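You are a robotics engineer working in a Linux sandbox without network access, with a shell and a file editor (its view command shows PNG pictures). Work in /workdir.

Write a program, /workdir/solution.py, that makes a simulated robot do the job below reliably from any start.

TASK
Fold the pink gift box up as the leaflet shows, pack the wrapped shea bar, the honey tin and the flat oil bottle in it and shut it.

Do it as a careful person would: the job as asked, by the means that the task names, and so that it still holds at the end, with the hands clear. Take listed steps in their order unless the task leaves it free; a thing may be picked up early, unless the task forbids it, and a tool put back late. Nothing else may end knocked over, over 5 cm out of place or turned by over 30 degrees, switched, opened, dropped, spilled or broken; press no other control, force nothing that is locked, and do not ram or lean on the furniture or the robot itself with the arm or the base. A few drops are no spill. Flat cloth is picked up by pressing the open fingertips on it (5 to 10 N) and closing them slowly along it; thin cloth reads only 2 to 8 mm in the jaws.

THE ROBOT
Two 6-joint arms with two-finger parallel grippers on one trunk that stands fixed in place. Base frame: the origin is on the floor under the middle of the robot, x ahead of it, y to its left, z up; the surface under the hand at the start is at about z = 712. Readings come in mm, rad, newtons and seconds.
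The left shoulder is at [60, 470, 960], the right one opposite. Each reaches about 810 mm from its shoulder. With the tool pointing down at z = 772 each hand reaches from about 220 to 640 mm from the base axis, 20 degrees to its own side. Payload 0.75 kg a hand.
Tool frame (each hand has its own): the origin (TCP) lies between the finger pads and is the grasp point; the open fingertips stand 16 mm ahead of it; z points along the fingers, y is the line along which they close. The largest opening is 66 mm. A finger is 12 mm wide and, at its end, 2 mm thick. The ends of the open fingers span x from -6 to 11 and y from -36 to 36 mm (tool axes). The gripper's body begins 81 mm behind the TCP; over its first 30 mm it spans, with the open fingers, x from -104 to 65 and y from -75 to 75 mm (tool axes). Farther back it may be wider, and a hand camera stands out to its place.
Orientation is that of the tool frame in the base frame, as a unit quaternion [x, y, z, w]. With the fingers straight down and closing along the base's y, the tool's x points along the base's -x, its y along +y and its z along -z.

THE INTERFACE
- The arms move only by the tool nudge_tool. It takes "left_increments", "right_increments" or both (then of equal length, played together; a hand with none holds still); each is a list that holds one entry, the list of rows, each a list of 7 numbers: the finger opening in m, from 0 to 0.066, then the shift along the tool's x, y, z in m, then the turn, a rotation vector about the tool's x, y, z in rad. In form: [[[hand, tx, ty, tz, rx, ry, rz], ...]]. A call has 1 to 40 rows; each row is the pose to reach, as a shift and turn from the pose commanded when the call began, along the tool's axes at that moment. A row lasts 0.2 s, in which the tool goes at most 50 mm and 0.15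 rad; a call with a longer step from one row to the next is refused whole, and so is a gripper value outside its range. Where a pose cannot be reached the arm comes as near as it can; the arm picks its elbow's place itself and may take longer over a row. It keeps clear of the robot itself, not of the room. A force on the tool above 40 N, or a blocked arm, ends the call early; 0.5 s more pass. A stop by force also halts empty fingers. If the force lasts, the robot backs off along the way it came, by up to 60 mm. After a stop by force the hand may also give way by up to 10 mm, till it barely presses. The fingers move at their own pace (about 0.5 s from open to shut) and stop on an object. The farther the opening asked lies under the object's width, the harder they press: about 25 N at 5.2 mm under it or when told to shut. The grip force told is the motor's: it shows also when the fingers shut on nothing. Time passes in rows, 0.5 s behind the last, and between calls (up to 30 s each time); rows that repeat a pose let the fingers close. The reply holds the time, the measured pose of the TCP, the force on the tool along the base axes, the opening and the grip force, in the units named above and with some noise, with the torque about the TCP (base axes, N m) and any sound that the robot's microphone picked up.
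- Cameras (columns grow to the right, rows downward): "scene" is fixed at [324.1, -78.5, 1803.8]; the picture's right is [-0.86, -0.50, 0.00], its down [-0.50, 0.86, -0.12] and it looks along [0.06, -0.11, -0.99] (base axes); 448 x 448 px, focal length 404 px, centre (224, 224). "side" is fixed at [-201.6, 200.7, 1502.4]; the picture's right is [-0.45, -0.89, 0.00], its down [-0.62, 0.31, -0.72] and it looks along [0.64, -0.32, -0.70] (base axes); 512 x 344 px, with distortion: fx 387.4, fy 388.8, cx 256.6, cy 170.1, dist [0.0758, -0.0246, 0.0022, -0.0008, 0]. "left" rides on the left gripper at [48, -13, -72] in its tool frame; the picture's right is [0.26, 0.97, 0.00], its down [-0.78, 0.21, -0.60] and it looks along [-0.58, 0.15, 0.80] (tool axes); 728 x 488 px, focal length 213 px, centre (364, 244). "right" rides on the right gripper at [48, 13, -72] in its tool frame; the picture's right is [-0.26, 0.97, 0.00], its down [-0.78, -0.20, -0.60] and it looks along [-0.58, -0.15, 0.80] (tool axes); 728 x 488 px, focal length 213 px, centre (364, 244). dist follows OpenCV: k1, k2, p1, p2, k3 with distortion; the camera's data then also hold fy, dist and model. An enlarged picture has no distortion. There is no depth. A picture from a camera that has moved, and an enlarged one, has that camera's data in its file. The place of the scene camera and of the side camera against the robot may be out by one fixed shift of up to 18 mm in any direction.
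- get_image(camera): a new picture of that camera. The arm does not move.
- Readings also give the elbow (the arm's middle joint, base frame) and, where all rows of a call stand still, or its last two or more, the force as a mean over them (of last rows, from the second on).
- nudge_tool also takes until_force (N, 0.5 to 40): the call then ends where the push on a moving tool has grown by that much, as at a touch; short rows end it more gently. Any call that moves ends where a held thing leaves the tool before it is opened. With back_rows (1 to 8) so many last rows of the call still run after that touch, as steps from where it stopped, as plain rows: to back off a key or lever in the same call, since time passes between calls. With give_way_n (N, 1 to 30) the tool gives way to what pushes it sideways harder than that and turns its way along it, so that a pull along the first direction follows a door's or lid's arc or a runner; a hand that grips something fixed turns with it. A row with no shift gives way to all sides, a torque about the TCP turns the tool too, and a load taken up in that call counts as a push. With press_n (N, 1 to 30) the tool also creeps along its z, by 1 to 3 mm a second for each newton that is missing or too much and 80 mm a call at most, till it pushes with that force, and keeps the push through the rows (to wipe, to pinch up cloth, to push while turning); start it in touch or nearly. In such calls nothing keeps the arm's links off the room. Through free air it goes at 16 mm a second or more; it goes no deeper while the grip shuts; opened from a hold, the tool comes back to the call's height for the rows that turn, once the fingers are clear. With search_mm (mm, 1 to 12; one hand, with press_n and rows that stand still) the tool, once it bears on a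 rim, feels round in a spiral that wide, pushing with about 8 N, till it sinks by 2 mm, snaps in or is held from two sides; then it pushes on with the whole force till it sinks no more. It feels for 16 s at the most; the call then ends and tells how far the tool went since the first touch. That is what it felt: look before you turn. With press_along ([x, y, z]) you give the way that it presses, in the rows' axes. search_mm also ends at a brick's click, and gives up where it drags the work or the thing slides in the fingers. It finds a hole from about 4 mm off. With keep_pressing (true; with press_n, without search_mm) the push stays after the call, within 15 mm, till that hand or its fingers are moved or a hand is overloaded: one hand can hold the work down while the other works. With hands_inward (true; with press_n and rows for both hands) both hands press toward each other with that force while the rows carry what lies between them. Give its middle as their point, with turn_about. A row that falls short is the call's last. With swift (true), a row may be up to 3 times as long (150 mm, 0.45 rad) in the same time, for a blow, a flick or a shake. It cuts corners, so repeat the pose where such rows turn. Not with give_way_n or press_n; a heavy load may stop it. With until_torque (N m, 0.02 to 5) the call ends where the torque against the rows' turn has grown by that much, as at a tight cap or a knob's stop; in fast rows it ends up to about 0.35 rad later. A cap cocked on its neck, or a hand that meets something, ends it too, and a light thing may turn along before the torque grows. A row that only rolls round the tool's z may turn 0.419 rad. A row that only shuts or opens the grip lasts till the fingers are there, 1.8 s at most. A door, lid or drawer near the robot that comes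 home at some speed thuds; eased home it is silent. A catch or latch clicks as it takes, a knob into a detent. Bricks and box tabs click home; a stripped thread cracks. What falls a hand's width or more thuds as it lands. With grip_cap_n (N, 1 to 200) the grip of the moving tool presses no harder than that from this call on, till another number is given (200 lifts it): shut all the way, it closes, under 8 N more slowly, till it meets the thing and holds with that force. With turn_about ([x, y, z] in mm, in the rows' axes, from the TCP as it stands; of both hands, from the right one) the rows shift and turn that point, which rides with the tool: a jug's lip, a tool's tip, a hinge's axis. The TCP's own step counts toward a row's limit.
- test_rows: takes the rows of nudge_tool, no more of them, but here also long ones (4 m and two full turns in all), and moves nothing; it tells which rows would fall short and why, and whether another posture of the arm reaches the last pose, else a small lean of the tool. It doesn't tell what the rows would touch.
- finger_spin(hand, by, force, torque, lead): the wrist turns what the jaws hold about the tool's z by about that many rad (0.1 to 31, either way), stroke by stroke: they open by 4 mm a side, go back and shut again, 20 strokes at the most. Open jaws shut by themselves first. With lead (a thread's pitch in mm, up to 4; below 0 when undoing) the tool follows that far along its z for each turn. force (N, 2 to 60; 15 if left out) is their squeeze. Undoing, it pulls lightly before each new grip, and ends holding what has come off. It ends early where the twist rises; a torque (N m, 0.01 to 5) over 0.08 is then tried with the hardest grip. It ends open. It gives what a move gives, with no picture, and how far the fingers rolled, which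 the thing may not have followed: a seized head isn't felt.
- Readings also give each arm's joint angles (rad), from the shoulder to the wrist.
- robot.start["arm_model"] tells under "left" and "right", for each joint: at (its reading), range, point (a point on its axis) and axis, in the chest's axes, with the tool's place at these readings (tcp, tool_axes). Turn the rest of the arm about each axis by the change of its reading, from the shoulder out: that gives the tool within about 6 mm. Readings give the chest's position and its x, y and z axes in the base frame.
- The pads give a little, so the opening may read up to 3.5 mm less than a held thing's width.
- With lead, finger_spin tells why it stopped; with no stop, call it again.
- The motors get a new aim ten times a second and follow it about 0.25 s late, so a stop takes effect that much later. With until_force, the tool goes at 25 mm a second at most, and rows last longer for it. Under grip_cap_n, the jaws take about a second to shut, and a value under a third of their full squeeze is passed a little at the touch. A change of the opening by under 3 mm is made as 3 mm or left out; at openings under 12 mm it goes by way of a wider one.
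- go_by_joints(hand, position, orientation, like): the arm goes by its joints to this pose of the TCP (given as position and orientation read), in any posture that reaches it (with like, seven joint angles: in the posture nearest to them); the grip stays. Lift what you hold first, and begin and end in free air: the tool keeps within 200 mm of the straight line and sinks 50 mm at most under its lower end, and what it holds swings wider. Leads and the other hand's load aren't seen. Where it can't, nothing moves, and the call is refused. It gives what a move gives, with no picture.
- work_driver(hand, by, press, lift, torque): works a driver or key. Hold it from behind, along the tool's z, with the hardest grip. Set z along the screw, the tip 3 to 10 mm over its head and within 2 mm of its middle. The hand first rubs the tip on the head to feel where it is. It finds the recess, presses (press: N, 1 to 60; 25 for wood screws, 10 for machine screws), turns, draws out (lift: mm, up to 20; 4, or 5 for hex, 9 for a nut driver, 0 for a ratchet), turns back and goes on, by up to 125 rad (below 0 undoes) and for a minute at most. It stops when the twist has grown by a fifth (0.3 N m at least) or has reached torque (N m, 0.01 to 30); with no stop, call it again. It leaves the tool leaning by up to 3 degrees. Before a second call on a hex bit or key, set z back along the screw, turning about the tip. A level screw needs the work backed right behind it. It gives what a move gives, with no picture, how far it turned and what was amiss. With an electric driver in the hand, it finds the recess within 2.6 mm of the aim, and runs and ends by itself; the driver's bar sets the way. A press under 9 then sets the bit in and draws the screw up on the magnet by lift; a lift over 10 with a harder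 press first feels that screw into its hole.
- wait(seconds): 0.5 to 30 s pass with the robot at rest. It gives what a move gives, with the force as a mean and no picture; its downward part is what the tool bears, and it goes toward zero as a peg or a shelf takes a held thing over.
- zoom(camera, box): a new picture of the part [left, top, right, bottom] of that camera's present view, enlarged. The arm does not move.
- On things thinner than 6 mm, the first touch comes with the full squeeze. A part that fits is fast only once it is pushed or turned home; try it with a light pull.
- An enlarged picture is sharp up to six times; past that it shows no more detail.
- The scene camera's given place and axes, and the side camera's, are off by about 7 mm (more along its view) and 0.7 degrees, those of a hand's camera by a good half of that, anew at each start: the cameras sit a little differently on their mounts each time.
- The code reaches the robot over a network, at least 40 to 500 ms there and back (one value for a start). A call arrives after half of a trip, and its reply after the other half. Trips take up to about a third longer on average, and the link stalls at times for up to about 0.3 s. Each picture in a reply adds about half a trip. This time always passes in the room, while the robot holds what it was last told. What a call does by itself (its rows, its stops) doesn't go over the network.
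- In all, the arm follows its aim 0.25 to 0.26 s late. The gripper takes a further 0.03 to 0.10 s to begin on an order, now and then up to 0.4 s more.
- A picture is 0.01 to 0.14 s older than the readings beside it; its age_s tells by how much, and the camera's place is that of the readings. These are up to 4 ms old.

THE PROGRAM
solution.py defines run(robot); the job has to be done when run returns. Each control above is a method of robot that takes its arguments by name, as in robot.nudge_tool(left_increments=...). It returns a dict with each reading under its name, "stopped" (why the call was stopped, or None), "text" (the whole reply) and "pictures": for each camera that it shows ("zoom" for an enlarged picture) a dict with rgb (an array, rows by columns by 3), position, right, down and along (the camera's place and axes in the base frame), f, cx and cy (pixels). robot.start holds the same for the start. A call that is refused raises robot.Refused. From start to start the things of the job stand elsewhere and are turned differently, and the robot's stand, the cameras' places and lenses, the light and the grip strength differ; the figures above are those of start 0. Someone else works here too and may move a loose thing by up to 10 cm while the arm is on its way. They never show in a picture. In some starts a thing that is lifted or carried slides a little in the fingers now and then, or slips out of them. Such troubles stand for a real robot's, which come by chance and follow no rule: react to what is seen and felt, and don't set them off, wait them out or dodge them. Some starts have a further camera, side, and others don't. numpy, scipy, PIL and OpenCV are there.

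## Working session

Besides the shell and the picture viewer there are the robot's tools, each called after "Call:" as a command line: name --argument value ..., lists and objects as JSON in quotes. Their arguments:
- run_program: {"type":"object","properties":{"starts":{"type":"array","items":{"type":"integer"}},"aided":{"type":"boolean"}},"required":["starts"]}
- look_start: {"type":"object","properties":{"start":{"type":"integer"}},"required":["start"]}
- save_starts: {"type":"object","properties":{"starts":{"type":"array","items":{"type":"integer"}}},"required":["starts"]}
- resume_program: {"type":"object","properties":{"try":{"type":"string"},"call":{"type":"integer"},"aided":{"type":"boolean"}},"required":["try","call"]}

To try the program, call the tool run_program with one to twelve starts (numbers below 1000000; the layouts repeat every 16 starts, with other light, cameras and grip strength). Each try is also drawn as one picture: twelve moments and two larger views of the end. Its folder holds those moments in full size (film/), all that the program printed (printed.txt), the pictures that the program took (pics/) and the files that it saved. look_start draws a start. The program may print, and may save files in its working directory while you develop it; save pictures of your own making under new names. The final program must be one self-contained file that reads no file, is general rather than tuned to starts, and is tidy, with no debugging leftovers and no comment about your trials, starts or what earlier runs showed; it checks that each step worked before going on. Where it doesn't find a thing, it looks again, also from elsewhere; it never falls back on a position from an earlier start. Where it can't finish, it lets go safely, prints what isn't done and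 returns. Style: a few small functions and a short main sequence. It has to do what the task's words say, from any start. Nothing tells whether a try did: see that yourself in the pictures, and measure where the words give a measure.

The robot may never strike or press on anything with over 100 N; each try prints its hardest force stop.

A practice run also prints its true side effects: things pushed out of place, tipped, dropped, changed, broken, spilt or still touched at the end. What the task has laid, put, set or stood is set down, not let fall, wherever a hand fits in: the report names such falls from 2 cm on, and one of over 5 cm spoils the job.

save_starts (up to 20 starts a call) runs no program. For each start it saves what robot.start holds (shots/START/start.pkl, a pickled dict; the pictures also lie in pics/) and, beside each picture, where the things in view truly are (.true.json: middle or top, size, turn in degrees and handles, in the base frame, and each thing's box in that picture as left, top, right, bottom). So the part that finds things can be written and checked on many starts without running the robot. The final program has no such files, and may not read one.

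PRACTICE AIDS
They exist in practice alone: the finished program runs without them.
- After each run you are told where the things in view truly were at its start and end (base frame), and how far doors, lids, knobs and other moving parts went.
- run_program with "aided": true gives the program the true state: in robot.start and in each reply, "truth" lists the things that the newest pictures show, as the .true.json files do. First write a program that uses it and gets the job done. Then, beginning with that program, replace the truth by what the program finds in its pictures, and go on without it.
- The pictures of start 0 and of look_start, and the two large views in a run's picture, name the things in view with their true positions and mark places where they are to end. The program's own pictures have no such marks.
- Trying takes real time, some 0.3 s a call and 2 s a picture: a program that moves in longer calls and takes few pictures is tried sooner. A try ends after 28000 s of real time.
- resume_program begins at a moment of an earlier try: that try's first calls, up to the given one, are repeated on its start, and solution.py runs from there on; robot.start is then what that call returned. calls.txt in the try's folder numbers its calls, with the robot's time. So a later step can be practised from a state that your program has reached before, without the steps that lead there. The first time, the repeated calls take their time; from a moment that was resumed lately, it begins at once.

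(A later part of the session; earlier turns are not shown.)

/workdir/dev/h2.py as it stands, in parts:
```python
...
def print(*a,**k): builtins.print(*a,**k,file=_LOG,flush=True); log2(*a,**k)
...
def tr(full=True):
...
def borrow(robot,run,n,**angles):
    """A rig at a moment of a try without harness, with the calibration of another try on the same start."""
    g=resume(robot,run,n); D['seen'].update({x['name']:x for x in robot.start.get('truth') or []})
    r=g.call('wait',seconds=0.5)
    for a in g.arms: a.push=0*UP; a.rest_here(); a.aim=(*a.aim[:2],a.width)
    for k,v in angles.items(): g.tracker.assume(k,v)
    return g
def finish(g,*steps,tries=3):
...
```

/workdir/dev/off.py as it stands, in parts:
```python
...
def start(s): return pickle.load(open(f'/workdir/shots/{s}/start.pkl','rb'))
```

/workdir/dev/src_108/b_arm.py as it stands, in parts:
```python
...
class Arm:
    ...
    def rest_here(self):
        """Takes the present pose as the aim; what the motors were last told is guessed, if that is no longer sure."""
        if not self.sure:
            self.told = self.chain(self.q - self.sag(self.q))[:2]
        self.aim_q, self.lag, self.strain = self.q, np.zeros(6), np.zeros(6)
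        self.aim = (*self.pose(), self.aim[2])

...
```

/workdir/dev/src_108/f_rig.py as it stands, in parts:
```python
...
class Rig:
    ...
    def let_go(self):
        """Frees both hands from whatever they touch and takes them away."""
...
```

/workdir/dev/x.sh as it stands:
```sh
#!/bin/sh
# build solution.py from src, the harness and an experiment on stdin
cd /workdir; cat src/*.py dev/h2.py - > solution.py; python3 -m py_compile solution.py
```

Call:
run_program --starts '[137]' --aided true

```text
start 137: the program ran to its end; ended at 1264 s after 513 calls; force stops 0; side effects: none; picture: runs/110_start137/film.png
truly, at the start (base frame, mm): pink gift box middle [328.0, -71.0, 713.0], turned 154.0 degrees; wrapped shea bar middle [330.0, 143.0, 722.0], turned -8.0 degrees; pink gift box inside top [327.0, -72.0, 715.0], turned 154.0 degrees; honey tin middle [547.0, -70.0, 722.0], turned -81.0 degrees; flat oil bottle middle [590.0, 99.0, 721.0], turned -30.0 degrees; pink gift box back wall middle [286.0, -157.0, 713.0], turned to -0.0 degrees (shut 90.0, open 0.0); pink gift box left side middle [428.0, -119.0, 713.0], turned to 0.0 degrees (shut 90.0, open 0.0); pink gift box left back ear middle [386.0, -205.0, 713.0], turned to 0.0 degrees (shut 90.0, open 0.0); pink gift box inner wall middle [393.0, 64.0, 713.0], turned to 0.0 degrees (shut 90.0, open 0.0); pink gift box right front ear middle [271.0, 65.0, 713.0], turned to -0.0 degrees (shut 90.0, open 0.0); pink gift box wall top middle [382.0, 40.0, 713.0], turned to -0.0 degrees (shut 90.0, open 0.0); pink gift box front wall middle [370.0, 15.0, 713.0], turned to -0.0 degrees (shut 90.0, open 0.0); blue dish middle [346.0, 220.0, 719.0], turned 0.0 degrees; pink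 gift box lid middle [247.0, -239.0, 713.0], turned to 0.0 degrees (shut 90.0, open 0.0); pink gift box right side middle [228.0, -23.0, 713.0], turned to 0.0 degrees (shut 90.0, open 0.0); pink gift box right back ear middle [187.0, -109.0, 713.0], turned to 0.0 degrees (shut 90.0, open 0.0)
truly, at the end (base frame, mm): pink gift box middle [378.0, -5.0, 713.0], turned -180.0 degrees; wrapped shea bar middle [515.0, 145.0, 722.0], turned 115.0 degrees; pink gift box inside top [378.0, -6.0, 715.0], turned -180.0 degrees; honey tin middle [599.0, -131.0, 722.0], turned -89.0 degrees; flat oil bottle middle [590.0, 99.0, 721.0], turned -30.0 degrees; beeswax candle middle [246.0, 335.0, 732.0], turned 0.0 degrees; red candle cup middle [246.0, 415.0, 727.0], turned 0.0 degrees; white bowl middle [406.0, 350.0, 744.0], turned 0.0 degrees; copper spoon middle [246.0, 558.0, 720.0], turned 90.0 degrees; pink gift box lid flap middle [380.0, -277.0, 714.0], turned to 0.1 degrees (shut 90.0, open 0.0); warmer base middle [396.0, 540.0, 722.0], turned -90.0 degrees; pink gift box right lid wing middle [279.0, -194.0, 714.0], turned to 0.1 degrees (shut 90.0, open 0.0); blue dish middle [346.0, 220.0, 719.0], turned 0.0 degrees; pink gift box lid middle [379.0, -191.0, 714.0], turned to -0.0 degrees (shut 90.0, open 0.0); pink gift box left lid wing middle [479.0, -193.0, 714.0], turned to 0.3 degrees (shut 90.0, open 0.0); pink gift box right back ear middle [319.0, -75.0, 738.0], turned to 85.2 degrees (shut 90.0, open 0.0)
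truly, parts that move: pink gift box back wall turns from 90 (shut) to 0 (open) degrees: -0 at the start, -3.2 to 0.8 on the way, 0 at the end; pink gift box left side turns from 90 (shut) to 0 (open) degrees: 0 at the start, 0 to 142.7 on the way, 89.2 at the end; pink gift box left back ear turns from 90 (shut) to 0 (open) degrees: 0 at the start, -14.3 to 151.1 on the way, 85.6 at the end; pink gift box inner wall turns from 90 (shut) to 0 (open) degrees: 0 at the start, 0 to 130.8 on the way, 92.7 at the end; pink gift box right front ear turns from 90 (shut) to 0 (open) degrees: -0 at the start, -27.9 to 156.6 on the way, 89.6 at the end; pink gift box wall top turns from 90 (shut) to 0 (open) degrees: -0 at the start, -0.3 to 88.2 on the way, 86.5 at the end; pink gift box front wall turns from 90 (shut) to 0 (open) degrees: -0 at the start, -0.3 to 90.6 on the way, 89.4 at the end; pink gift box lid turns from 90 (shut) to 0 (open) degrees: 0 at the start, -0.2 to 2.4 on the way, -0 at the end
```

```bash
cd /workdir; grep -n "=====" runs/110_start137/log.txt; sed -n '/===== 5/,$p' runs/110_start137/log2.txt | grep -vE "fit .* True" | sed -E 's/(tin|bottle|bar)\([^)]*\)?//g; s/ +/ /g' | cut -c1-170 | head -150
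```

```text
1:===== 0 calibrate call 0 0s real 0s (328 -71 713 y154 t0)
2:===== 1 clear_the_way call 37 102s real 35s (328 -71 713 y154 t0)
10:===== 2 fetch_blank call 65 168s real 66s (328 -71 713 y154 t0)
22:===== 3 fold_sides call 123 299s real 125s (378 -94 713 y-179 t0) LS=60
41:===== 4 fold_ears call 258 648s real 308s (374 -94 714 y180 t0) LS=84 RS=86 LFE=-1 RFE=-11 LBE=-1 RBE=-11
61:===== 5 lock_front call 360 958s real 448s (359 -20 714 y-180 t0) LS=84 RS=85 LFE=87 RFE=88 LBE=86 RBE=86 FW=1
82:===== end call 513 1264s real 605s (378 -5 713 y-180 t0) LS=89 RS=89 LFE=90 RFE=90 LBE=86 RBE=85 FW=89 WT=86 IW=93
===== 5 lock_front call 360 958s real 448s (359 -20 714 y-180 t0) LS=84 RS=85 LFE=87 RFE=88 LBE=86 RBE=86 FW=1
361 L 962s travel/view_of [ 9.4 15.3 205.4] e [0.6 4.8 0.9] F [-2 4 -1] w 0.0 6N 
363 L 967s travel/view_of [ -46.9 -291.1 287.7] e [-1.2 -1.5 0.2] F [ 4 -2 0] w 0.0 6N 
360 966s look left IW (363 -23 y180) err [ 4.2 -3.7] -0.1 IW=-1/0
365 L 971s travel/pin [ 1.6 -148.4 17.5] e [ 1.6 -1. -0.6] F [-1 2 1] w 66.0 0N 
366 L 972s touch/pin [ 1.7 -147.5 10.4] e [ 1.7 -0.1 0.4] F [-1 2 1] w 66.0 0N 
367 L 973s touch/pin [ 3. -149.2 3.6] e [ 3. -1.8 0.6] F [-2 2 13] w 66.0 0N 
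368 L 975s pin/stroke [ 2. -145.3 3. ] e [ 2. -5.9 -0.2] F [-6 7 8] w 66.0 0N 
369 L 976s pin/stroke [ 2.3 -146.4 2.4] e [ 2.3 -2. 0.5] F [ 6 -6 21] w 65.3 0N FW=0
370 L 979s stroke/fold_flap [ 2.1 -138.6 17.6] e [ 2.1 -2.5 -1.3] F [-8 11 28] w 52.9 9N (359 -20 713 y-180 t0) WT=15 IW=24
371 L 980s release/stroke [ 1.3 -138.8 23.4] e [ 1.3 -4.5 3.5] F [-3 6 -1] w 51.0 3N (359 -20 714 y-180 t0) FW=5 WT=13 IW=21
372 L 981s release/stroke [ -0.5 -138.5 29.5] e [-0.5 1.5 2.9] F [ 3 -5 -2] w 66.0 0N FW=0 WT=0 IW=6
373 L 982s release/stroke [ 0.2 -126.6 69.7] e [0.2 1.4 2.3] F [ 0 2 -3] w 66.0 0N 
364 982s stroke left IW 0 
374 L 986s travel/view_of [ 10.5 12.5 211.6] e [1.8 2. 7.1] F [-1 0 -1] w 24.0 0N 
376 L 990s travel/view_of [ -46.8 -289.8 287.8] e [-1.3 -0.4 0.5] F [ 3 -1 2] w 0.2 0N 
378 L 992s travel/view_of [ -45.7 -289.7 286.8] e [-0.1 -0.4 -0.4] F [ 3 -2 1] w 0.2 0N 
373 991s look left IW (363 -23 y180) err [ 4. -3.4] -0.3 IW=3/6
380 L 996s travel/pin [ 3.1 -147. 21.2] e [3.1 0.4 1.3] F [-1 2 2] w 65.6 0N 
381 L 997s touch/pin [ 3.4 -146.5 11.1] e [3.4 0.9 1.2] F [-2 2 2] w 65.6 0N 
382 L 998s touch/pin [ 3.6 -147.5 3.5] e [ 3.6 -0.1 0.6] F [-2 2 11] w 66.0 1N 
383 L 1000s pin/stroke [ 2.5 -146.2 2.8] e [ 2.5 -6.9 -0.4] F [-8 10 14] w 66.0 1N 
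384 L 1001s pin/stroke [ 2.7 -147. 2.3] e [ 2.7 -1.7 0.5] F [ 0 -3 21] w 65.3 0N 
385 L 1004s stroke/fold_flap [ 2.7 -137.3 17.6] e [ 2.7 -0.7 -1. ] F [-8 10 28] w 52.5 8N WT=14 IW=31
386 L 1005s release/stroke [ 1. -136.9 22.8] e [ 1. -1.8 3.1] F [-5 6 0] w 50.8 3N (360 -20 714 y-180 t0) FW=4 IW=30
387 L 1006s release/stroke [ -1.4 -139.2 28.7] e [-1.4 1.7 2.1] F [ 4 -5 -3] w 66.0 0N FW=0 WT=1 IW=11
388 L 1008s release/stroke [ -0.6 -128.5 69.3] e [-0.6 0.4 2. ] F [ 0 0 -2] w 66.0 0N 
379 1007s stroke left IW 2 
389 L 1010s travel/view_of [ 8.5 16.1 212.2] e [-0.3 5.6 4.9] F [ 1 -3 0] w 33.0 0N 
391 L 1014s travel/view_of [ -47.1 -289.4 290.5] e [-1.4 0.2 0.3] F [ 3 -2 1] w 0.0 0N RBE=85
393 L 1016s travel/view_of [ -46. -289.4 290.3] e [-0.3 0.2 0.1] F [ 4 -1 1] w 0.0 0N 
388 1016s look left IW (364 -23 y180) err [ 4.6 -3.3] -0.4 IW=8/11
395 L 1021s travel/pin [ 1.1 -146.1 22.8] e [ 1.1 0.8 -1.5] F [ 1 -1 1] w 66.0 0N 
396 L 1022s touch/pin [ 1.5 -147. 8.5] e [ 1.5 0. -1.4] F [-2 2 1] w 66.0 0N 
397 L 1023s touch/pin [ 2.5 -148.2 3.8] e [ 2.5 -1.2 0.9] F [-1 3 15] w 66.0 0N 
398 L 1024s pin/stroke [ 1. -144.1 3.5] e [ 1. -5. 0.] F [-5 7 7] w 66.0 0N 
399 L 1026s pin/stroke [ 1.2 -144.8 2.4] e [ 1.2 -1.7 0.2] F [ 2 -1 22] w 65.5 0N 
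400 L 1028s stroke/fold_flap [ 1.1 -135.1 17.5] e [ 1.1 -0.4 -1.6] F [-6 9 27] w 52.7 10N (360 -20 714 y180 t0) WT=13 IW=38
401 L 1030s release/stroke [ -2.4 -132.1 27. ] e [-2.4 0.9 6.9] F [-4 5 0] w 54.2 2N FW=8 WT=12 IW=34
402 L 1031s release/stroke [ -1.4 -136.6 28. ] e [-1.4 2.1 1.4] F [ 3 -5 -2] w 66.0 0N FW=0 WT=1 IW=15
403 L 1033s release/stroke [ 0.3 -124.8 67.3] e [ 0.3 2. -0.1] F [ 0 0 -2] w 66.0 0N 
394 1032s stroke left IW 7 
404 L 1035s travel/view_of [ 9.3 12.2 212.6] e [0.5 1.5 1.8] F [ 0 -2 -2] w 37.7 0N 
406 L 1039s travel/view_of [ -47.1 -288.4 292.3] e [-1.4 1. -1.5] F [ 4 -1 1] w 0.0 0N 
403 1039s look left IW (364 -24 y179) err [ 4.9 -4.1] -0.5 IW=11/15
408 L 1044s travel/pin [ 2.1 -145.3 25.2] e [ 2.1 1.4 -1. ] F [-1 -1 1] w 66.0 0N 
409 L 1045s touch/pin [ 3.5 -147. 9.4] e [ 3.5 -0.3 -0.5] F [-3 2 0] w 66.0 0N 
410 L 1046s touch/pin [ 3.6 -147.3 3.7] e [ 3.6 -0.6 0.7] F [-3 2 13] w 66.0 0N 
411 L 1047s pin/stroke [ 0.1 -144.1 3.3] e [ 0.1 -5.3 -0. ] F [-5 6 8] w 66.0 0N 
412 L 1048s pin/stroke [ 0.3 -144.7 2.8] e [ 0.3 -1.5 0.8] F [ 4 -5 23] w 65.1 0N 
413 L 1052s stroke/fold_flap [ 0.4 -135.9 16.9] e [ 0.4 -1.5 -1.9] F [-6 8 25] w 49.0 8N WT=11 IW=45
414 L 1053s release/stroke [ -0.9 -134.2 23.4] e [-0.9 -2.8 4.4] F [-2 4 0] w 49.5 4N FW=5 IW=42
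415 L 1055s release/stroke [ -1.5 -137.8 28. ] e [-1.5 0.9 1.1] F [ 3 -6 -2] w 66.0 0N FW=0 WT=2 IW=20
416 L 1056s release/stroke [ -0.5 -126.1 69.8] e [-0.5 0.7 2.1] F [ 0 1 -2] w 66.0 0N 
407 1056s stroke left IW 10 
417 L 1058s travel/view_of [ 10.8 13. 214.7] e [2. 2.1 2.1] F [-1 0 -3] w 38.9 0N 
419 L 1062s travel/view_of [ -46.6 -290.1 295.3] e [-0.8 -0.8 -0.4] F [ 5 -2 0] w 0.2 0N 
416 1062s look left IW (364 -24 y179) err [ 5. -4.6] -0.6 IW=16/20
421 L 1067s travel/pin [ 1.4 -143.3 31.6] e [1.4 2.4 0.8] F [0 0 2] w 66.0 0N 
422 L 1068s touch/pin [ 2. -144.4 10.5] e [2. 1.3 0.6] F [-1 1 1] w 66.0 0N 
423 L 1069s touch/pin [ 3.8 -146. 3.8] e [ 3.8 -0.3 0.9] F [-2 3 14] w 66.0 0N 
424 L 1071s pin/stroke [ -0. -142.5 3.8] e [-0. -4.8 0.3] F [-5 7 8] w 66.0 0N 
425 L 1072s pin/stroke [ 0.3 -142.9 2.8] e [ 0.3 -1.4 0.6] F [ 2 -2 22] w 65.3 0N 
426 L 1075s stroke/fold_flap [ 0.4 -132.6 16.8] e [ 0.4 -0. -1.9] F [-5 7 24] w 47.9 8N WT=10 IW=55
427 L 1077s release/stroke [ -0. -129.9 22.4] e [-0. -0.6 3.5] F [-3 5 0] w 49.6 2N FW=5 WT=11 IW=51
428 L 1078s release/stroke [ -0.7 -136. 28.5] e [-0.7 1.2 1.5] F [ 3 -6 -1] w 66.0 0N FW=0 WT=2 IW=25
429 L 1079s release/stroke [ -0.2 -123.9 68.9] e [-0.2 1.3 1.1] F [-1 0 -2] w 66.0 0N 
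420 1079s stroke left IW 15 
430 L 1082s travel/view_of [ 9.5 16.1 223.3] e [0.8 4.4 6.6] F [ 1 -2 -1] w 26.9 0N 
432 L 1086s travel/view_of [ -47.2 -287.8 299.6] e [-1.3 0.6 -0.1] F [ 4 -2 0] w 0.0 0N 
434 L 1088s travel/view_of [ -45.9 -288.7 299.6] e [-0. -0.3 -0.1] F [ 3 -2 0] w 0.0 0N 
429 1088s look left IW (365 -24 y180) err [ 5.5 -4.8] -0.5 IW=20/25
436 L 1092s travel/pin [ 2.7 -143.5 34.3] e [2.7 1.2 0.4] F [ 0 -1 1] w 66.0 0N 
437 L 1094s touch/pin [ 3. -144.3 10.4] e [3. 0.4 0.5] F [-2 2 1] w 66.0 0N 
438 L 1095s touch/pin [ 4.1 -145.7 3.9] e [ 4.1 -0.9 1. ] F [-2 2 19] w 66.0 1N 
439 L 1096s pin/stroke [ 3.4 -145.2 3. ] e [ 3.4 -8.5 -0.6] F [-9 11 13] w 66.0 1N 
440 L 1098s pin/stroke [ 3.4 -146.1 2.8] e [ 3.4 -1.8 0.5] F [-4 -1 27] w 65.3 0N 
441 L 1100s stroke/fold_flap [ 3.1 -132.8 15.5] e [ 3.1 1.1 -2.5] F [-7 6 26] w 44.0 5N WT=8 IW=61
442 L 1102s release/stroke [ 0. -128.1 25.1] e [0. 2.3 7.1] F [-2 3 0] w 42.8 2N FW=6 WT=10 IW=58
443 L 1103s release/stroke [ 0.7 -137.8 28.5] e [0.7 2.2 0.7] F [ 4 -7 -4] w 66.0 0N FW=0 WT=2 IW=29
444 L 1104s release/stroke [ -0.9 -128.5 69. ] e [-0.9 -0.6 0.4] F [-1 0 -2] w 66.0 0N 
435 1104s stroke left IW 19 
445 L 1107s travel/view_of [ 10.1 12.7 223.8] e [1.3 0.2 4.5] F [-1 1 -2] w 39.8 0N 
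447 L 1111s travel/view_of [ -47.1 -287.5 302.2] e [-1.3 0.1 -0.1] F [ 4 -2 1] w 0.0 26N 
444 1110s look left IW (365 -24 y179) err [ 5.2 -4.4] -0.6 IW=26/29
449 L 1117s travel/park [ 109.3 -424.9 288.7] e [-0.5 -1.7 0.7] F [ 2 -1 2] w 0.0 26N 
450 R 1118s withdraw/travel [ 1.7 188.7 7.2] e [ 1.2 -0. 1.1] F [-1 -1 -3] w 66.0 0N 
451 R 1119s withdraw/travel [ -0.6 194.7 34.6] e [-1.1 -1.2 1.5] F [ 2 2 -2] w 66.0 0N 
453 R 1129s travel/view_of [-44.4 115.1 308.5] e [ 0.4 -0.3 -2.1] F [-4 -2 -3] w 0.0 5N 
449 1129s look right (364 -23 y179) err [ 4.5 -3.9] -0.7
456 R 1140s travel/press [ 2.8 45. 28.2] e [ 2.8 -1.4 -1.2] F [-2 -2 2] w 12.1 0N 
457 R 1141s touch/press [ 2.4 35. 10. ] e [ 2.4 -0. 0. ] F [-1 -3 2] w 12.1 0N 
458 R 1142s touch/press [ 0.8 32.3 8.2] e [ 0.8 -2.7 5.2] F [-4 -7 14] w 12.1 0N (362 -18 713 y180 t0)
459 R 1143s press/hold [ 0.9 32.1 7.9] e [ 0.9 -2.9 -0.3] F [ 3 4 16] w 12.1 0N 
454 1143s hold right 35 
460 L 1151s travel/roll_front_in [ -57.5 -187.7 20.4] e [ 2.5 -1.2 -0.4] F [-2 2 2] w 0.0 26N 
461 L 1154s roll_front_in/lock_front [ -60. -128.4 62.7] e [ 0. -4.9 -3.5] F [ 0 2 -4] w 0.0 26N (361 -18 713 y180 t0) FW=25 WT=10 IW=49
462 L 1155s follow/roll_front_in [ -62.2 -110.7 73.9] e [-2.2 -4.6 -2. ] F [-5 5 2] w 0.0 26N (362 -18 713 y180 t0) FW=37 WT=11 IW=53
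463 L 1156s follow/roll_front_in [-61.9 -91.4 81.6] e [-1.9 -1.3 1. ] F [-3 5 2] w 0.0 26N (361 -18 713 y180 t0) FW=51
464 L 1158s follow/roll_front_in [-61.6 -76.8 83.8] e [-1.6 -1.2 2. ] F [-1 5 2] w 0.0 26N FW=61
465 L 1159s follow/roll_front_in [-61.7 -59.3 81.7] e [-1.7 2.1 1.4] F [-2 4 3] w 0.0 26N FW=73 WT=12 IW=55
466 L 1160s follow/roll_front_in [-60.9 -52.8 78.5] e [-0.9 0.7 3.1] F [-3 6 3] w 3.9 0N LFE=88 FW=80 IW=56
467 L 1161s follow/roll_front_in [-59.8 -51.3 71.7] e [0.2 3.9 3.2] F [-2 4 5] w 16.0 0N RFE=89 FW=84 WT=13 IW=62
468 L 1163s follow/roll_front_in [-59.4 -59. 62.1] e [0.6 2.2 0.8] F [-2 3 4] w 34.0 0N RFE=88 FW=82 WT=14 IW=78
469 L 1164s follow/roll_front_in [-59.3 -63.6 53.2] e [ 0.7 1.3 -0.9] F [-3 4 4] w 44.0 0N RFE=89 FW=83 WT=13 IW=93
470 L 1166s follow/roll_front_in [-59.1 -63.4 48. ] e [0.9 1. 1.2] F [-2 3 4] w 44.0 0N LFE=89 FW=84 IW=101
471 L 1167s follow/roll_front_in [-59.4 -62.4 40.5] e [0.6 2.1 0.8] F [ 1 -1 5] w 41.1 0N LS=85 FW=86 WT=12 IW=111
472 L 1168s follow/roll_front_in [-58.9 -62.4 34.4] e [1.1 2.4 1.2] F [ 3 -5 4] w 35.5 2N LS=86 RS=86 FW=88 IW=121
473 L 1169s follow/roll_front_in [-58.2 -64.6 27.9] e [1.8 0.6 0.3] F [ 2 -5 7] w 30.9 2N LS=87 RS=87 LFE=90 RFE=90 FW=90 WT=16 IW=131
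474 L 1170s roll_front_in/lock_front [-57.2 -67.8 25.2] e [2.8 0.5 7.2] F [-4 3 20] w 11.7 32N (361 -18 713 y-180 t0) LS=88 RS=88 FW=91 WT=44 IW=126
475 L 1172s roll_front_in/lock_front [-56.5 -69.9 22. ] e [ 0.6 -2. -3.3] F [ 6 -7 -6] w 10.2 7N (360 -17 713 y-179 t0) FW=90 WT=54 IW=122
476 R 1173s withdraw/roll_front_in [ 3.4 32.5 9.6] e [ 3.4 -2.5 1.4] F [-1 -1 -2] w 12.1 0N (359 -17 715 y-179 t1) WT=55 IW=121 BW=1
477 R 1174s withdraw/roll_front_in [ 0.1 50.1 32.2] e [ 0.1 -0.9 1.1] F [ 2 2 -3] w 12.1 0N 
478 L 1176s roll_front_in/lock_front [-74. -83.2 22.7] e [ 0.5 -2.1 -0.5] F [-4 4 1] w 9.9 6N (377 -4 714 y-180 t0) WT=56 BW=0
459 1176s roll_front_in (377 -4 714 y-180 t0) LS=88 RS=88 LFE=90 RFE=90 LBE=86 RBE=85 FW=90 WT=56 IW=121
480 R 1186s travel/view_of [-42.9 134.7 318.7] e [0.9 0.4 5.8] F [-2 -2 -2] w 0.0 7N (378 -4 714 y-180 t0) IW=120
478 1186s look right (381 -8 y180) err [ 3.1 -4.7] -0.1
482 R 1192s travel/press_tabs_home [64.5 9.1 83.9] e [ 2.5 -0.9 -1.1] F [0 0 1] w 0.0 6N (379 -4 714 y-180 t0) WT=57
483 R 1194s press_tabs_home/lock_front [ 63.7 -64.2 71.2] e [ 1.7 1.8 -0.8] F [-1 -6 0] w 0.0 7N 
484 R 1195s bear_down/press_tabs_home [ 62.6 -66.7 60.9] e [ 0.6 -0.2 -1.1] F [-2 -6 1] w 0.0 6N (378 -3 714 y-180 t0)
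485 R 1197s bear_down/press_tabs_home [ 62.2 -69. 57.4] e [ 0.2 -2.5 2.4] F [-1 -6 3] w 0.0 6N WT=58
486 R 1199s bear_down/press_tabs_home [ 61.9 -68.2 56.3] e [-0.1 -1.7 1.3] F [ 2 7 14] w 0.0 7N (378 -3 713 y180 t0) WT=60 IW=119
488 R 1203s bear_down/press_tabs_home [ 62.1 -67.9 55.9] e [ 0.1 -1.4 0.9] F [ 1 4 17] w 0.0 6N (378 -4 713 y180 t0) WT=63 IW=117
490 R 1207s bear_down/press_tabs_home [ 62.3 -67.2 55. ] e [ 0.3 -0.7 0. ] F [ 3 10 21] w 0.0 6N WT=73 IW=108
 TEXT 492 ['heard: click, click']
492 R 1211s bear_down/press_tabs_home [ 62.6 -66.4 54. ] e [ 0.6 0.1 -1. ] F [ 0 5 23] w 0.0 6N LS=89 RS=89 WT=79 IW=101
494 R 1215s bear_down/press_tabs_home [ 62.7 -66.4 54. ] e [ 0.7 0.1 -1. ] F [ 1 6 30] w 0.0 7N (378 -4 714 y180 t0) WT=80
496 R 1219s bear_down/press_tabs_home [ 62.7 -66.2 53.8] e [ 0.7 0.3 -1.2] F [ 2 5 28] w 0.0 6N (378 -4 713 y-180 t0) WT=82 IW=99
498 R 1223s bear_down/press_tabs_home [ 62.9 -66. 53.7] e [ 0.9 0.5 -1.3] F [ 1 2 27] w 0.0 6N WT=83 IW=98
500 R 1227s bear_down/press_tabs_home [ 63. -66. 53.4] e [ 1. 0.5 -1.6] F [ 2 5 32] w 0.0 6N WT=85 IW=96
503 R 1236s bear_down/press_tabs_home [ 59.7 -74.1 63.7] e [-3.4 -8.5 10.6] F [-2 -4 0] w 0.0 7N (378 -5 713 y-180 t0) WT=88 IW=92
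504 R 1238s bear_down/press_tabs_home [ 61.3 -72. 77.4] e [-1.9 -6.4 5.4] F [ 3 6 -3] w 0.0 6N 
505 R 1239s press_tabs_home/lock_front [59.3 9.4 84.1] e [-2.7 -0.6 -0.9] F [ 2 5 -1] w 0.0 7N 
478 1239s press_tabs_home (378 -5 713 y-180 t0) LS=89 RS=89 LFE=90 RFE=90 LBE=86 RBE=85 FW=90 WT=88 IW=92
506 R 1245s travel/park [122.1 390.4 287.1] e [ 1.5 -1. -0.9] F [2 1 1] w 0.0 7N 
507 L 1246s withdraw/lock_front [-60.2 -68.4 20.9] e [-1.5 -3.3 -2.3] F [-2 2 0] w 30.1 0N FW=89 WT=86 IW=93
508 L 1248s withdraw/lock_front [-61.3 -67.1 53.9] e [-2.5 -2. 2.7] F [-1 0 -3] w 30.1 0N 
509 L 1252s travel/view_of [ 43.5 23.2 322. ] e [ 1.1 -0.8 -1. ] F [ 2 -5 1] w 0.0 26N 
511 L 1257s travel/view_of [ -46.2 -191.9 314.4] e [-1.1 -0.7 -0.1] F [ 4 -2 0] w 0.0 26N 
508 1257s look left FW (382 -10 y180) err [ 4.2 -5.3] -0.1 FW=88/89
513 L 1264s travel/park [ 122.9 -410.6 286.3] e [-0.2 -0.6 -1.7] F [ 2 -2 1] w 0.0 26N 
===== end call 513 1264s real 605s (378 -5 713 y-180 t0) LS=89 RS=89 LFE=90 RFE=90 LBE=86 RBE=85 FW=89 WT=86 IW=93
```

```bash
cd /workdir; sed -n '400,720p' runs/109_start137/calls.txt | awk '{printf "%s:%s%s ", $1, $2, substr($4,1,1)} END{print ""}'; ls runs/109_start137/pics | grep png | sed -n '60,200p' | tr '\n' ' '
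```

```text
400:1023.2n 401:1024.3n 402:1025.6n 403:1026.9n 404:1029.8n 405:1029.9g 406:1033.8n 407:1034.0g 408:1038.2n 409:1039.3n 410:1040.6n 411:1042.1n 412:1043.2n 413:1046.6n 414:1047.9n 415:1049.4n 416:1050.8n 417:1053.5n 418:1053.7g 419:1057.4n 420:1057.6g 421:1061.8n 422:1062.9n 423:1064.2n 424:1065.7n 425:1066.8n 426:1069.7n 427:1071.4n 428:1072.9n 429:1074.3n 430:1077.1n 431:1077.3g 432:1080.8n 433:1081.7g 434:1082.8n 435:1083.0g 436:1086.9n 437:1088.0n 438:1089.3n 439:1090.8n 440:1091.9n 441:1094.8n 442:1096.0n 443:1097.5n 444:1098.8n 445:1101.3n 446:1101.5g 447:1105.2n 448:1105.3g 449:1111.6n 450:1112.7n 451:1114.1n 452:1122.8n 453:1123.9n 454:1124.1g 455:1133.2n 456:1134.1n 457:1135.2n 458:1136.5n 459:1137.8n 460:1145.5n 461:1149.1n 462:1150.2n 463:1151.2n 464:1152.4n 465:1153.5n 466:1155.1n 467:1156.2n 468:1157.3n 469:1158.4n 470:1159.5n 471:1160.6n 472:1161.7n 473:1163.7n 474:1165.0n 475:1167.1n 476:1168.4n 477:1170.5n 478:1177.7n 479:1178.6g 480:1179.7n 481:1188.5n 482:1189.4g 483:1190.5n 484:1193.7n 485:1193.8g 486:1196.8n 487:1197.0g 488:1210.6n 489:1218.1n 490:1218.2g 491:1221.9n 492:1222.1g 493:1232.2n 494:1233.2n 495:1234.5n 496:1235.7n 497:1236.6n 498:1237.9n 499:1246.7n 500:1247.8n 501:1248.0g 502:1257.6n 503:1258.7n 504:1259.8n 505:1261.1n 506:1262.2n 507:1270.1n 508:1273.6n 509:1274.7n 510:1275.8n 511:1276.9n 512:1278.0n 513:1279.6n 514:1280.8n 515:1281.9n 516:1283.0n 517:1284.2n 518:1285.3n 519:1286.4n 520:1288.0n 521:1289.5n 522:1291.0n 523:1291.9n 524:1293.3n 525:1295.8n 526:1304.6n 527:1305.5n 528:1305.7g 529:1311.8n 530:1313.1n 531:1314.2n 532:1315.7n 533:1317.0n 534:1319.7w 535:1325.3w 536:1326.4n 537:1327.9n 538:1329.3n 539:1330.8n 540:1332.1n 541:1334.8w 542:1336.1n 543:1338.8w 544:1340.1n 545:1342.8w 546:1344.1n 547:1346.8w 548:1348.1n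 549:1350.8w 550:1352.2n 551:1354.9w 552:1356.2n 553:1358.9w 554:1360.2n 555:1362.8w 556:1368.5w 557:1369.8n 558:1371.3n 559:1372.4n 560:1373.9n 561:1375.2n 562:1377.9w 563:1379.2n 564:1381.9w 565:1383.2n 566:1385.8w 567:1387.1n 568:1389.8w 569:1391.1n 570:1393.8w 571:1395.1n 572:1397.8w 573:1399.1n 574:1401.8w 575:1403.1n 576:1405.8w 577:1411.4w 578:1412.7n 579:1414.2n 580:1415.5n 581:1417.0n 582:1418.3n 583:1421.0w 584:1422.3n 585:1425.0w 586:1426.3n 587:1428.9w 588:1430.2n 589:1432.9w 590:1434.2n 591:1436.9w 592:1438.3n 593:1440.9w 594:1442.2n 595:1444.9w 596:1446.2n 597:1448.9w 598:1454.6w 599:1455.9n 600:1457.4n 601:1458.7n 602:1464.7n 603:1466.2n 604:1467.5n 605:1468.8n 606:1470.9n 607:1472.2n 608:1474.3n 609:1481.8n 610:1484.8n 611:1485.0g 612:1494.2n 613:1496.3n 614:1496.5g 615:1503.3n 616:1504.5n 617:1505.8n 618:1506.8n 619:1507.8n 620:1509.1n 621:1514.8n 622:1515.0g 623:1516.6n 624:1516.8g 625:1523.6n 626:1525.2n 627:1528.7n 628:1534.1n 629:1536.0n 630:1537.3n 631:1542.2n 632:1542.4g 633:1544.1n 634:1544.3g 635:1550.7n 636:1551.8n 637:1553.1n 638:1554.2n 639:1560.8n 640:1564.4n 641:1565.5n 642:1566.6n 643:1567.7n 644:1568.8n 645:1569.9n 646:1571.1n 647:1572.2n 648:1573.3n 649:1574.4n 650:1575.5n 651:1577.1n 652:1578.2n 653:1579.7n 654:1581.2n 655:1582.1n 656:1583.4n 657:1585.7n 658:1594.6n 659:1595.5n 660:1595.6g 661:1601.9n 662:1603.2n 663:1604.3n 664:1605.8n 665:1607.1n 666:1609.8w 667:1611.1n 668:1613.8w 669:1615.0n 670:1617.7w 671:1623.4w 672:1624.7n 673:1626.4n 674:1627.5n 675:1629.0n 676:1630.3n 677:1633.0w 678:1634.3n 679:1637.0w 680:1638.3n 681:1641.0w 682:1642.3n 683:1644.9w 684:1646.2n 685:1648.9w 686:1650.2n 687:1652.9w 688:1654.2n 689:1656.8w 690:1658.2n 691:1660.8w 692:1666.5w 693:1667.8n 694:1669.5n 695:1670.6n 696:1672.1n 697:1673.4n 698:1676.1w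 699:1677.4n 700:1680.1w 701:1681.4n 702:1684.1w 703:1685.4n 704:1688.1w 705:1689.4n 706:1692.0w 707:1697.8w 708:1699.0n 709:1700.7n 710:1702.0n 711:1703.5n 712:1704.8n 713:1707.5w 714:1708.8n 715:1711.5w 716:1712.8n 717:1715.5w 718:1716.8n 719:1719.5w 720:1720.8n 
1141_right.png 1143_right.png 1153_left.png 1160_right.png 1162_right.png 1164_right.png 1167_right.png 1177_right.png 1179_right.png 1188_left.png 1195_right.png 1197_right.png 1209_right.png 1211_right.png 1213_right.png 1215_right.png 121_right.png 1227_right.png 1229_right.png 1239_right.png 1241_right.png 124_right.png 1253_right.png 1255_right.png 1257_right.png 1259_right.png 1272_right.png 1276_right.png 1289_right.png 1293_right.png 1306_right.png 1308_right.png 1321_right.png 1323_right.png 1338_left.png 1354_right.png 1356_right.png 1358_right.png 1360_right.png 1374_left.png 1391_right.png 1393_right.png 1395_right.png 1397_right.png 140_right.png 1411_left.png 1427_right.png 1429_right.png 142_right.png 1431_right.png 1433_right.png 1446_right.png 144_right.png 1450_right.png 1464_right.png 1468_right.png 1482_left.png 1498_right.png 1500_right.png 1502_right.png 1504_right.png 1518_left.png 1535_right.png 1537_right.png 1541_right.png 1543_right.png 154_right.png 157_left.png 164_right.png 166_right.png 181_right.png 183_right.png 197_right.png 199_right.png 215_right.png 219_right.png 237_right.png 243_right.png 260_right.png 262_right.png 264_right.png 266_right.png 283_right.png 286_right.png 301_right.png 304_right.png 310_right.png 320_right.png 323_left.png 330_right.png 332_right.png 343_right.png 346_right.png 348_right.png 351_right.png 362_right.png 364_right.png 370_right.png 378_left.png 380_left.png 392_left.png 394_left.png 397_left.png 400_left.png 411_left.png 413_left.png 415_left.png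 417_left.png 428_left.png 432_left.png 444_left.png 446_left.png 457_left.png 459_left.png 471_left.png 473_left.png 484_left.png 488_left.png 499_left.png 502_left.png 508_right.png 540_right.png 542_right.png 545_right.png 547_right.png 557_right.png 585_right.png 670_right.png 673_right.png 681_right.png 683_right.png 692_right.png 694_right.png 720_right.png 801_right.png 804_right.png 813_right.png 815_right.png 824_right.png 826_right.png 854_right.png 
```

```bash
cd /workdir; dev/x.sh <<'E'
def run(robot):
    print(robot.start['text'][:1500])
    g=borrow(robot,'110_start137',459)
    for a in g.arms: a.sure=False; a.rest_here(); a.aim=(*a.aim[:2],a.width)
    print(tr())
    g.let_go(); print(tr())
    finish(g,lock_front,tries=1)
E
```

```text
(no output)
```

Call:
resume_program --try "109_start137" --call 475 --aided true

```text
start 137: the program ran to its end; ended at 1356 s after 70 calls; force stops 1, the hardest at 40 N; side effects: none; picture: runs/111_start137/film.png
truly, at the start (base frame, mm): pink gift box middle [328.0, -71.0, 713.0], turned 154.0 degrees; wrapped shea bar middle [330.0, 143.0, 722.0], turned -8.0 degrees; pink gift box inside top [327.0, -72.0, 715.0], turned 154.0 degrees; honey tin middle [547.0, -70.0, 722.0], turned -81.0 degrees; flat oil bottle middle [590.0, 99.0, 721.0], turned -30.0 degrees; pink gift box back wall middle [286.0, -157.0, 713.0], turned to -0.0 degrees (shut 90.0, open 0.0); pink gift box left side middle [428.0, -119.0, 713.0], turned to 0.0 degrees (shut 90.0, open 0.0); pink gift box left back ear middle [386.0, -205.0, 713.0], turned to 0.0 degrees (shut 90.0, open 0.0); pink gift box inner wall middle [393.0, 64.0, 713.0], turned to 0.0 degrees (shut 90.0, open 0.0); pink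 gift box right front ear middle [271.0, 65.0, 713.0], turned to -0.0 degrees (shut 90.0, open 0.0); pink gift box wall top middle [382.0, 40.0, 713.0], turned to -0.0 degrees (shut 90.0, open 0.0); pink gift box front wall middle [370.0, 15.0, 713.0], turned to -0.0 degrees (shut 90.0, open 0.0); blue dish middle [346.0, 220.0, 719.0], turned 0.0 degrees; pink gift box lid middle [247.0, -239.0, 713.0], turned to 0.0 degrees (shut 90.0, open 0.0); pink gift box right side middle [228.0, -23.0, 713.0], turned to 0.0 degrees (shut 90.0, open 0.0); pink gift box right back ear middle [187.0, -109.0, 713.0], turned to 0.0 degrees (shut 90.0, open 0.0)
truly, at the end (base frame, mm): pink gift box middle [374.0, -20.0, 713.0], turned 177.0 degrees; wrapped shea bar middle [516.0, 145.0, 722.0], turned 115.0 degrees; pink gift box inside top [374.0, -21.0, 715.0], turned 177.0 degrees; honey tin middle [599.0, -130.0, 722.0], turned -89.0 degrees; flat oil bottle middle [590.0, 99.0, 721.0], turned -30.0 degrees; beeswax candle middle [246.0, 335.0, 732.0], turned 0.0 degrees; red candle cup middle [246.0, 415.0, 727.0], turned 0.0 degrees; pink gift box lid flap middle [362.0, -291.0, 730.0], turned to 0.2 degrees (shut 90.0, open 0.0); white bowl middle [406.0, 350.0, 744.0], turned 0.0 degrees; copper spoon middle [246.0, 558.0, 720.0], turned 90.0 degrees; pink gift box right lid wing middle [265.0, -204.0, 723.0], turned to 0.2 degrees (shut 90.0, open 0.0); warmer base middle [396.0, 540.0, 722.0], turned -90.0 degrees; pink gift box lid middle [366.0, -205.0, 723.0], turned to -0.4 degrees (shut 90.0, open 0.0); blue dish middle [346.0, 220.0, 719.0], turned 0.0 degrees; pink gift box left lid wing middle [465.0, -213.0, 723.0], turned to 0.2 degrees (shut 90.0, open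 0.0); pink gift box right back ear middle [295.0, -94.0, 747.0], turned to 68.4 degrees (shut 90.0, open 0.0)
truly, parts that move: pink gift box back wall turns from 90 (shut) to 0 (open) degrees: -0 at the start, -2.1 to 26 on the way, 5 at the end; pink gift box left side turns from 90 (shut) to 0 (open) degrees: 0 at the start, 0 to 144 on the way, 61.2 at the end; pink gift box left back ear turns from 90 (shut) to 0 (open) degrees: 0 at the start, -16.9 to 151.1 on the way, 75.5 at the end; pink gift box inner wall turns from 90 (shut) to 0 (open) degrees: 0 at the start, 0 to 137.3 on the way, 65.6 at the end; pink gift box right front ear turns from 90 (shut) to 0 (open) degrees: -0 at the start, -20.7 to 156.5 on the way, 90.2 at the end; pink gift box wall top turns from 90 (shut) to 0 (open) degrees: -0 at the start, -0.3 to 15.4 on the way, 3.2 at the end; pink gift box front wall turns from 90 (shut) to 0 (open) degrees: -0 at the start, -0.7 to 127.1 on the way, 68.4 at the end; pink gift box lid turns from 90 (shut) to 0 (open) degrees: 0 at the start, -0.4 to 1.6 on the way, -0.4 at the end
```

```bash
cd /workdir; cat runs/111_start137/log2.txt | grep -vE "fit .* True" | sed -E 's/(tin|bottle|bar)\([^)]*\)?//g; s/ +/ /g' | cut -c1-190 | head -130
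```

```text
clock: 1167.1
left_position: [424.5, 52.7, 792.0]
left_orientation: [0.011, 1.0, 0.005, -0.022]
left_force: [0.6, -1.1, -2.4]
left_ft_torque: [-0.06, 0.0, 0.01]
left_gripper_width: 65.6
left_gripper_force: 0.1
left_joint angles: [0.843, 0.939, 0.0, 0.963, 0.028, 1.276, 0.81]
left_elbow: [244.0, 263.1, 1089.0]
right_position: [368.3, -64.7, 735.2]
right_orientation: [0.694, 0.647, 0.228, -0.217]
right_force: [-1.6, -0.3, 0.7]
right_ft_torque: [0.02, 0.0, -0.01]
right_gripper_width: 12.1
right_gripper_force: 0.2
right_joint angles: [0.761, 0.735, 0.0, 1.805, 1.347, 0.431, 1.183]
right_elbow: [237.9, -301.0, 1143.1]
left joints allow a turn about the tool's z of: [3.84, -2.094]
chest position: [-0.2, -0.1, 960.1]
chest axes: [[1.0, 0.0, 0.0], [0.0, 1.0, 0.0], [0.0, 0.0, 1.0]]
(361 -18 713 y180 t0) LS=86 RS=86 LFE=87 RFE=88 LBE=86 RBE=85 FW=48 WT=2 IW=72
461 L 1170s let_go/run [-63.9 -63.9 75. ] e [-3.8 3.3 8.1] F [ 3 -2 -2] w 65.6 0N (361 -18 713 y180 t0) LS=86 RS=86 FW=48 IW=72 
462 L 1172s let_go/run [-63.1 -65.2 111.3] e [-2.9 1.9 9.3] F [ 0 -1 -2] w 65.6 0N 
463 R 1173s let_go/run [ 0.5 34.1 10.3] e [ 1.2 0.4 -1.4] F [ 2 1 -2] w 26.0 0N (361 -16 714 y179 t0) LS=82 RS=83 RBE=84 FW=47
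464 R 1175s let_go/run [ 1.2 42.9 42.6] e [ 1.8 0.6 -1.3] F [ 1 2 -3] w 66.0 0N (366 -7 714 y177 t0) LS=69 RS=69 LBE=76 RBE=68
465 L 1182s travel/park [ 109.3 -423.6 288.4] e [-0.2 -1. 0.4] F [ 1 -2 1] w 65.6 0N 
467 L 1184s travel/park [ 110.3 -425.2 287.4] e [ 0.8 -2.5 -0.6] F [0 0 0] w 65.6 0N 
468 R 1193s travel/park [102.4 378.3 285.3] e [ 2.3 1. -2.7] F [1 0 2] w 66.0 0N 
470 R 1195s travel/park [102.7 378.7 285.2] e [ 2.5 1.4 -2.8] F [ 0 0 -1] w 66.0 0N 
(366 -7 714 y177 t0) LS=69 RS=69 LFE=87 RFE=88 LBE=76 RBE=68 FW=47 WT=2 IW=72
===== lock_front call 470 (366 -7 714 y177 t0) LS=69 RS=69 LFE=87 RFE=88 LBE=76 RBE=68 FW=47 WT=2 IW=72
471 R 1198s travel/view_of [ 47.1 41.7 264.8] e [ 1.6 -0.6 -1. ] F [-2 -4 -2] w 0.0 0N 
473 R 1202s travel/view_of [ 78.4 -209.8 182.7] e [ 5.8 -0.7 -3.1] F [-2 -8 0] w 0.0 0N 
 fit 474 False
 fit 474 False
476 R 1224s travel/view_of [ 94.6 22.2 189.3] e [ 0.3 -0.6 -0.8] F [ 2 3 -1] w 0.0 0N 
478 R 1228s travel/view_of [ 53.4 -190.3 250.5] e [2.4 1.5 0.4] F [-1 -5 0] w 0.0 0N 
 fit 479 False
470 1227s look right FW IW (378 -62 y176) err [ 12.7 -55.4] -1.0 FW=17/47 IW=-1/72 RS=84/69 RBE=84/68 LS=85/69 LBE=85/76
480 R 1240s travel/press [ 1.9 198.4 33.2] e [1.9 3.2 0.9] F [-1 0 2] w 66.0 0N 
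481 R 1241s touch/press [ 2.9 190.4 10.4] e [2.9 0.4 0.4] F [-2 -1 1] w 66.0 0N 
482 R 1242s touch/press [ 0.2 188.5 5.9] e [ 0.2 -1.5 2.9] F [-8 -7 18] w 65.6 0N (368 -5 714 y177 t0)
483 R 1243s press/hold [ 0.2 188.5 5.8] e [ 0.2 -1.5 -0.1] F [ 4 3 15] w 65.6 0N (368 -4 714 y177 t0)
479 1243s hold right 190 
484 R 1244s withdraw/travel [ -0.8 187.5 6.6] e [-0.8 -2.5 0.7] F [1 1 0] w 66.0 0N (369 -4 713 y177 t0)
485 R 1245s withdraw/travel [ 0.2 197.9 31.3] e [ 0.2 0.7 -1.7] F [ 3 1 -2] w 66.0 0N (369 -4 714 y177 t0)
486 R 1251s travel/view_of [ 47.6 50.5 326.3] e [ 0.8 0.2 -1. ] F [-3 -6 -3] w 0.0 6N 
 fit 487 False
 fit 487 False
488 R 1258s travel/view_of [-55.5 89.3 314.7] e [-0.1 -0.1 -1.8] F [ 0 -1 1] w 0.0 6N 
483 1258s look right (372 -53 y175) err [ 3.7 -49.1] -1.7 FW=16/47 IW=-1/72 RS=84/69 RBE=84/68 LS=85/69 LBE=85/76
490 R 1261s travel/view_of [129.1 23.5 301.7] e [ 1.2 -0.1 1.4] F [1 5 2] w 0.0 6N 
 fit 491 False
489 1261s look right (375 -6 y175) err [ 6.7 -2.8] -1.5 FW=16/47 IW=-1/72 RS=84/69 RBE=84/68 LS=76/69 LBE=85/76
493 R 1273s travel/pinch_and_lead [85.5 -0.5 69.2] e [-1. -0.5 0.2] F [0 0 1] w 66.0 0N 
494 R 1275s guarded/pinch_and_lead [86.5 0.2 31.3] e [-0. 0.2 0.3] F [-1 0 1] w 66.0 0N 
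495 R 1279s pinch_and_lead/slide [85.2 1.9 30.1] e [-1.3 1.9 -0.9] F [ 0 -2 3] w 2.0 19N (374 -5 713 y176 t0) RS=89
496 R 1284s pinch_and_lead/slide [97.7 24. 32. ] e [-0.8 -1.1 1. ] F [ 2 4 -2] w 2.0 19N (359 -20 714 y-180 t1)
497 R 1286s withdraw/pinch_and_lead [98.3 23.7 32. ] e [-0.2 -1.4 1. ] F [ 2 3 -1] w 56.3 0N (359 -20 714 y-180 t0) RS=86
498 R 1287s withdraw/pinch_and_lead [98.1 23.3 61.1] e [-0.4 -1.8 2.1] F [ 1 3 -2] w 56.3 0N 
491 1287s pinch_and_lead right 66 56 
499 R 1292s travel/view_of [ 47.4 46.6 328.4] e [-0.1 -0.3 0.5] F [ 1 2 -1] w 0.0 26N 
 fit 500 False
 fit 500 False
501 R 1295s travel/view_of [-50.3 41.8 267.3] e [-4.6 2.6 -0.6] F [-5 -4 -2] w 0.0 26N 
498 1295s look right (364 -24 y179) err [ 5.9 -4.2] -0.6 FW=17/47 IW=-1/72 RBE=84/68 LBE=85/76
503 R 1298s travel/view_of [ 47.2 48.2 328.5] e [0.2 0.8 0.5] F [1 2 0] w 0.0 26N 
 fit 504 False
 fit 504 False
505 R 1301s travel/view_of [-20.9 142.8 300.6] e [-1.8 0.9 -0.3] F [4 3 1] w 0.0 26N 
 fit 506 False
502 1301s look right (366 -75 y183) err [ 7.4 -55.4] 3.4 FW=17/47 IW=-1/72 RBE=84/68 LBE=85/76
507 R 1307s travel/press [ 0.4 47.2 28.6] e [ 0.4 0.7 -0.8] F [-3 -1 2] w 12.1 0N 
508 R 1308s touch/press [ 0.8 37.1 8.5] e [ 0.8 2.1 -1.5] F [-2 -1 3] w 12.1 0N (359 -20 713 y-180 t0)
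509 R 1309s touch/press [-2.5 33.5 7.5] e [-2.5 -1.5 4.5] F [-6 -6 18] w 12.1 0N (362 -16 713 y-180 t0)
510 R 1310s press/hold [-2.6 33.4 7.3] e [-2.6 -1.6 -0.2] F [ 0 2 20] w 12.1 0N 
506 1310s hold right 35 
511 L 1317s travel/roll_front_in [ -58.5 -188. 23.6] e [ 1.5 -0.5 -0.2] F [-2 1 1] w 0.0 26N 
512 L 1320s roll_front_in/lock_front [ -60.6 -145.9 56.4] e [-0.6 -2.1 0.6] F [-1 1 -4] w 0.0 26N (362 -17 721 y-180 t6) FW=59 BW=6
513 L 1322s follow/roll_front_in [ -60.7 -129.3 71.5] e [-0.7 -3.4 0.6] F [-2 4 0] w 0.0 26N (362 -17 725 y-180 t10) FW=72 BW=10
514 L 1323s follow/roll_front_in [ -61.9 -111.4 77.7] e [-1.9 -3.3 -2.6] F [-4 6 3] w 0.0 25N (362 -18 728 y-180 t11) LS=71 LFE=101 RFE=90 FW=90 IW=68 BW=12
515 L 1324s follow/roll_front_in [-63.8 -96.5 84.6] e [-3.8 -4.5 -0.5] F [-6 10 3] w 0.0 26N (363 -20 733 y180 t16) LS=70 RS=75 LFE=130 FW=100 IW=67 BW=16
516 L 1325s follow/roll_front_in [-65. -79.7 91. ] e [-5. -3.4 4.2] F [-8 14 6] w 0.0 25N (363 -22 739 y180 t21) LS=61 RS=61 LFE=153 FW=111 BW=21
517 L 1327s follow/roll_front_in [-71.6 -68.8 87.9] e [-11.6 -5.3 3.9] F [-5 14 8] w 0.7 0N (364 -23 742 y179 t24) LS=47 LFE=161 FW=123 WT=3 BW=24
518 L 1328s follow/roll_front_in [-72.5 -67. 87.6] e [-12.5 -8.2 12.3] F [-9 24 19] w 10.9 0N (365 -25 744 y179 t26) LS=41 LFE=160 FW=127 WT=6 BW=26
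519 L 1329s follow/roll_front_in [-78.7 -73.1 84.9] e [0. 0. 0.] F [ 2 -4 0] w 33.3 0N (370 -21 721 y176 t6) LFE=134 FW=106 WT=3 IW=64 BW=6
510 roll_front_in RAISED Stopped('stopped in row 2 (left hand): the force on the tool passed its limit at 40 N (the readings are from after the s (370 -21 721 y176 t6) LS=41 RS=61 LFE=134 RF
Trouble lock_front stopped in row 2 (left hand): the force on the tool passed its limit at 40 N (the readings are from 
520 L 1330s let_go/attempt [-77.7 -70.4 91.5] e [1. 2.6 3.6] F [ 3 -3 -2] w 47.8 0N (370 -21 718 y176 t4) LS=61 LFE=93 FW=72 IW=66 BW=4
521 L 1332s let_go/attempt [-76. -73. 123.1] e [2.4 0.7 0.2] F [ 0 0 -1] w 65.6 0N FW=69
522 R 1334s let_go/attempt [-4.3 39.3 8.6] e [ 0.5 1.3 -2.7] F [-1 -1 -2] w 26.0 0N (369 -21 719 y176 t4)
523 R 1336s let_go/attempt [-3.7 45. 40.8] e [ 0.9 -1.6 -2.8] F [ 2 2 -2] w 66.0 0N (374 -20 713 y177 t0) FW=68 BW=5
524 L 1343s travel/park [ 76.2 -481.4 286. ] e [-1.7 -0.5 -2. ] F [ 2 -1 1] w 65.6 0N 
526 L 1345s travel/park [ 77.7 -482.6 286.8] e [-0.3 -1.7 -1.2] F [2 0 0] w 65.6 0N 
527 R 1354s travel/park [125.9 315. 285.8] e [ 0.4 -2.7 -2.2] F [2 2 1] w 66.0 0N 
529 R 1356s travel/park [126.2 318.3 286. ] e [ 0.7 0.7 -2. ] F [2 1 0] w 66.0 0N 
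GAVE UP
===== end call 529 1355s real 535s (374 -20 713 y177 t0) LS=61 RS=61 LFE=93 RFE=90 LBE=76 RBE=68 FW=68 WT=3 IW=66 BW=5
```

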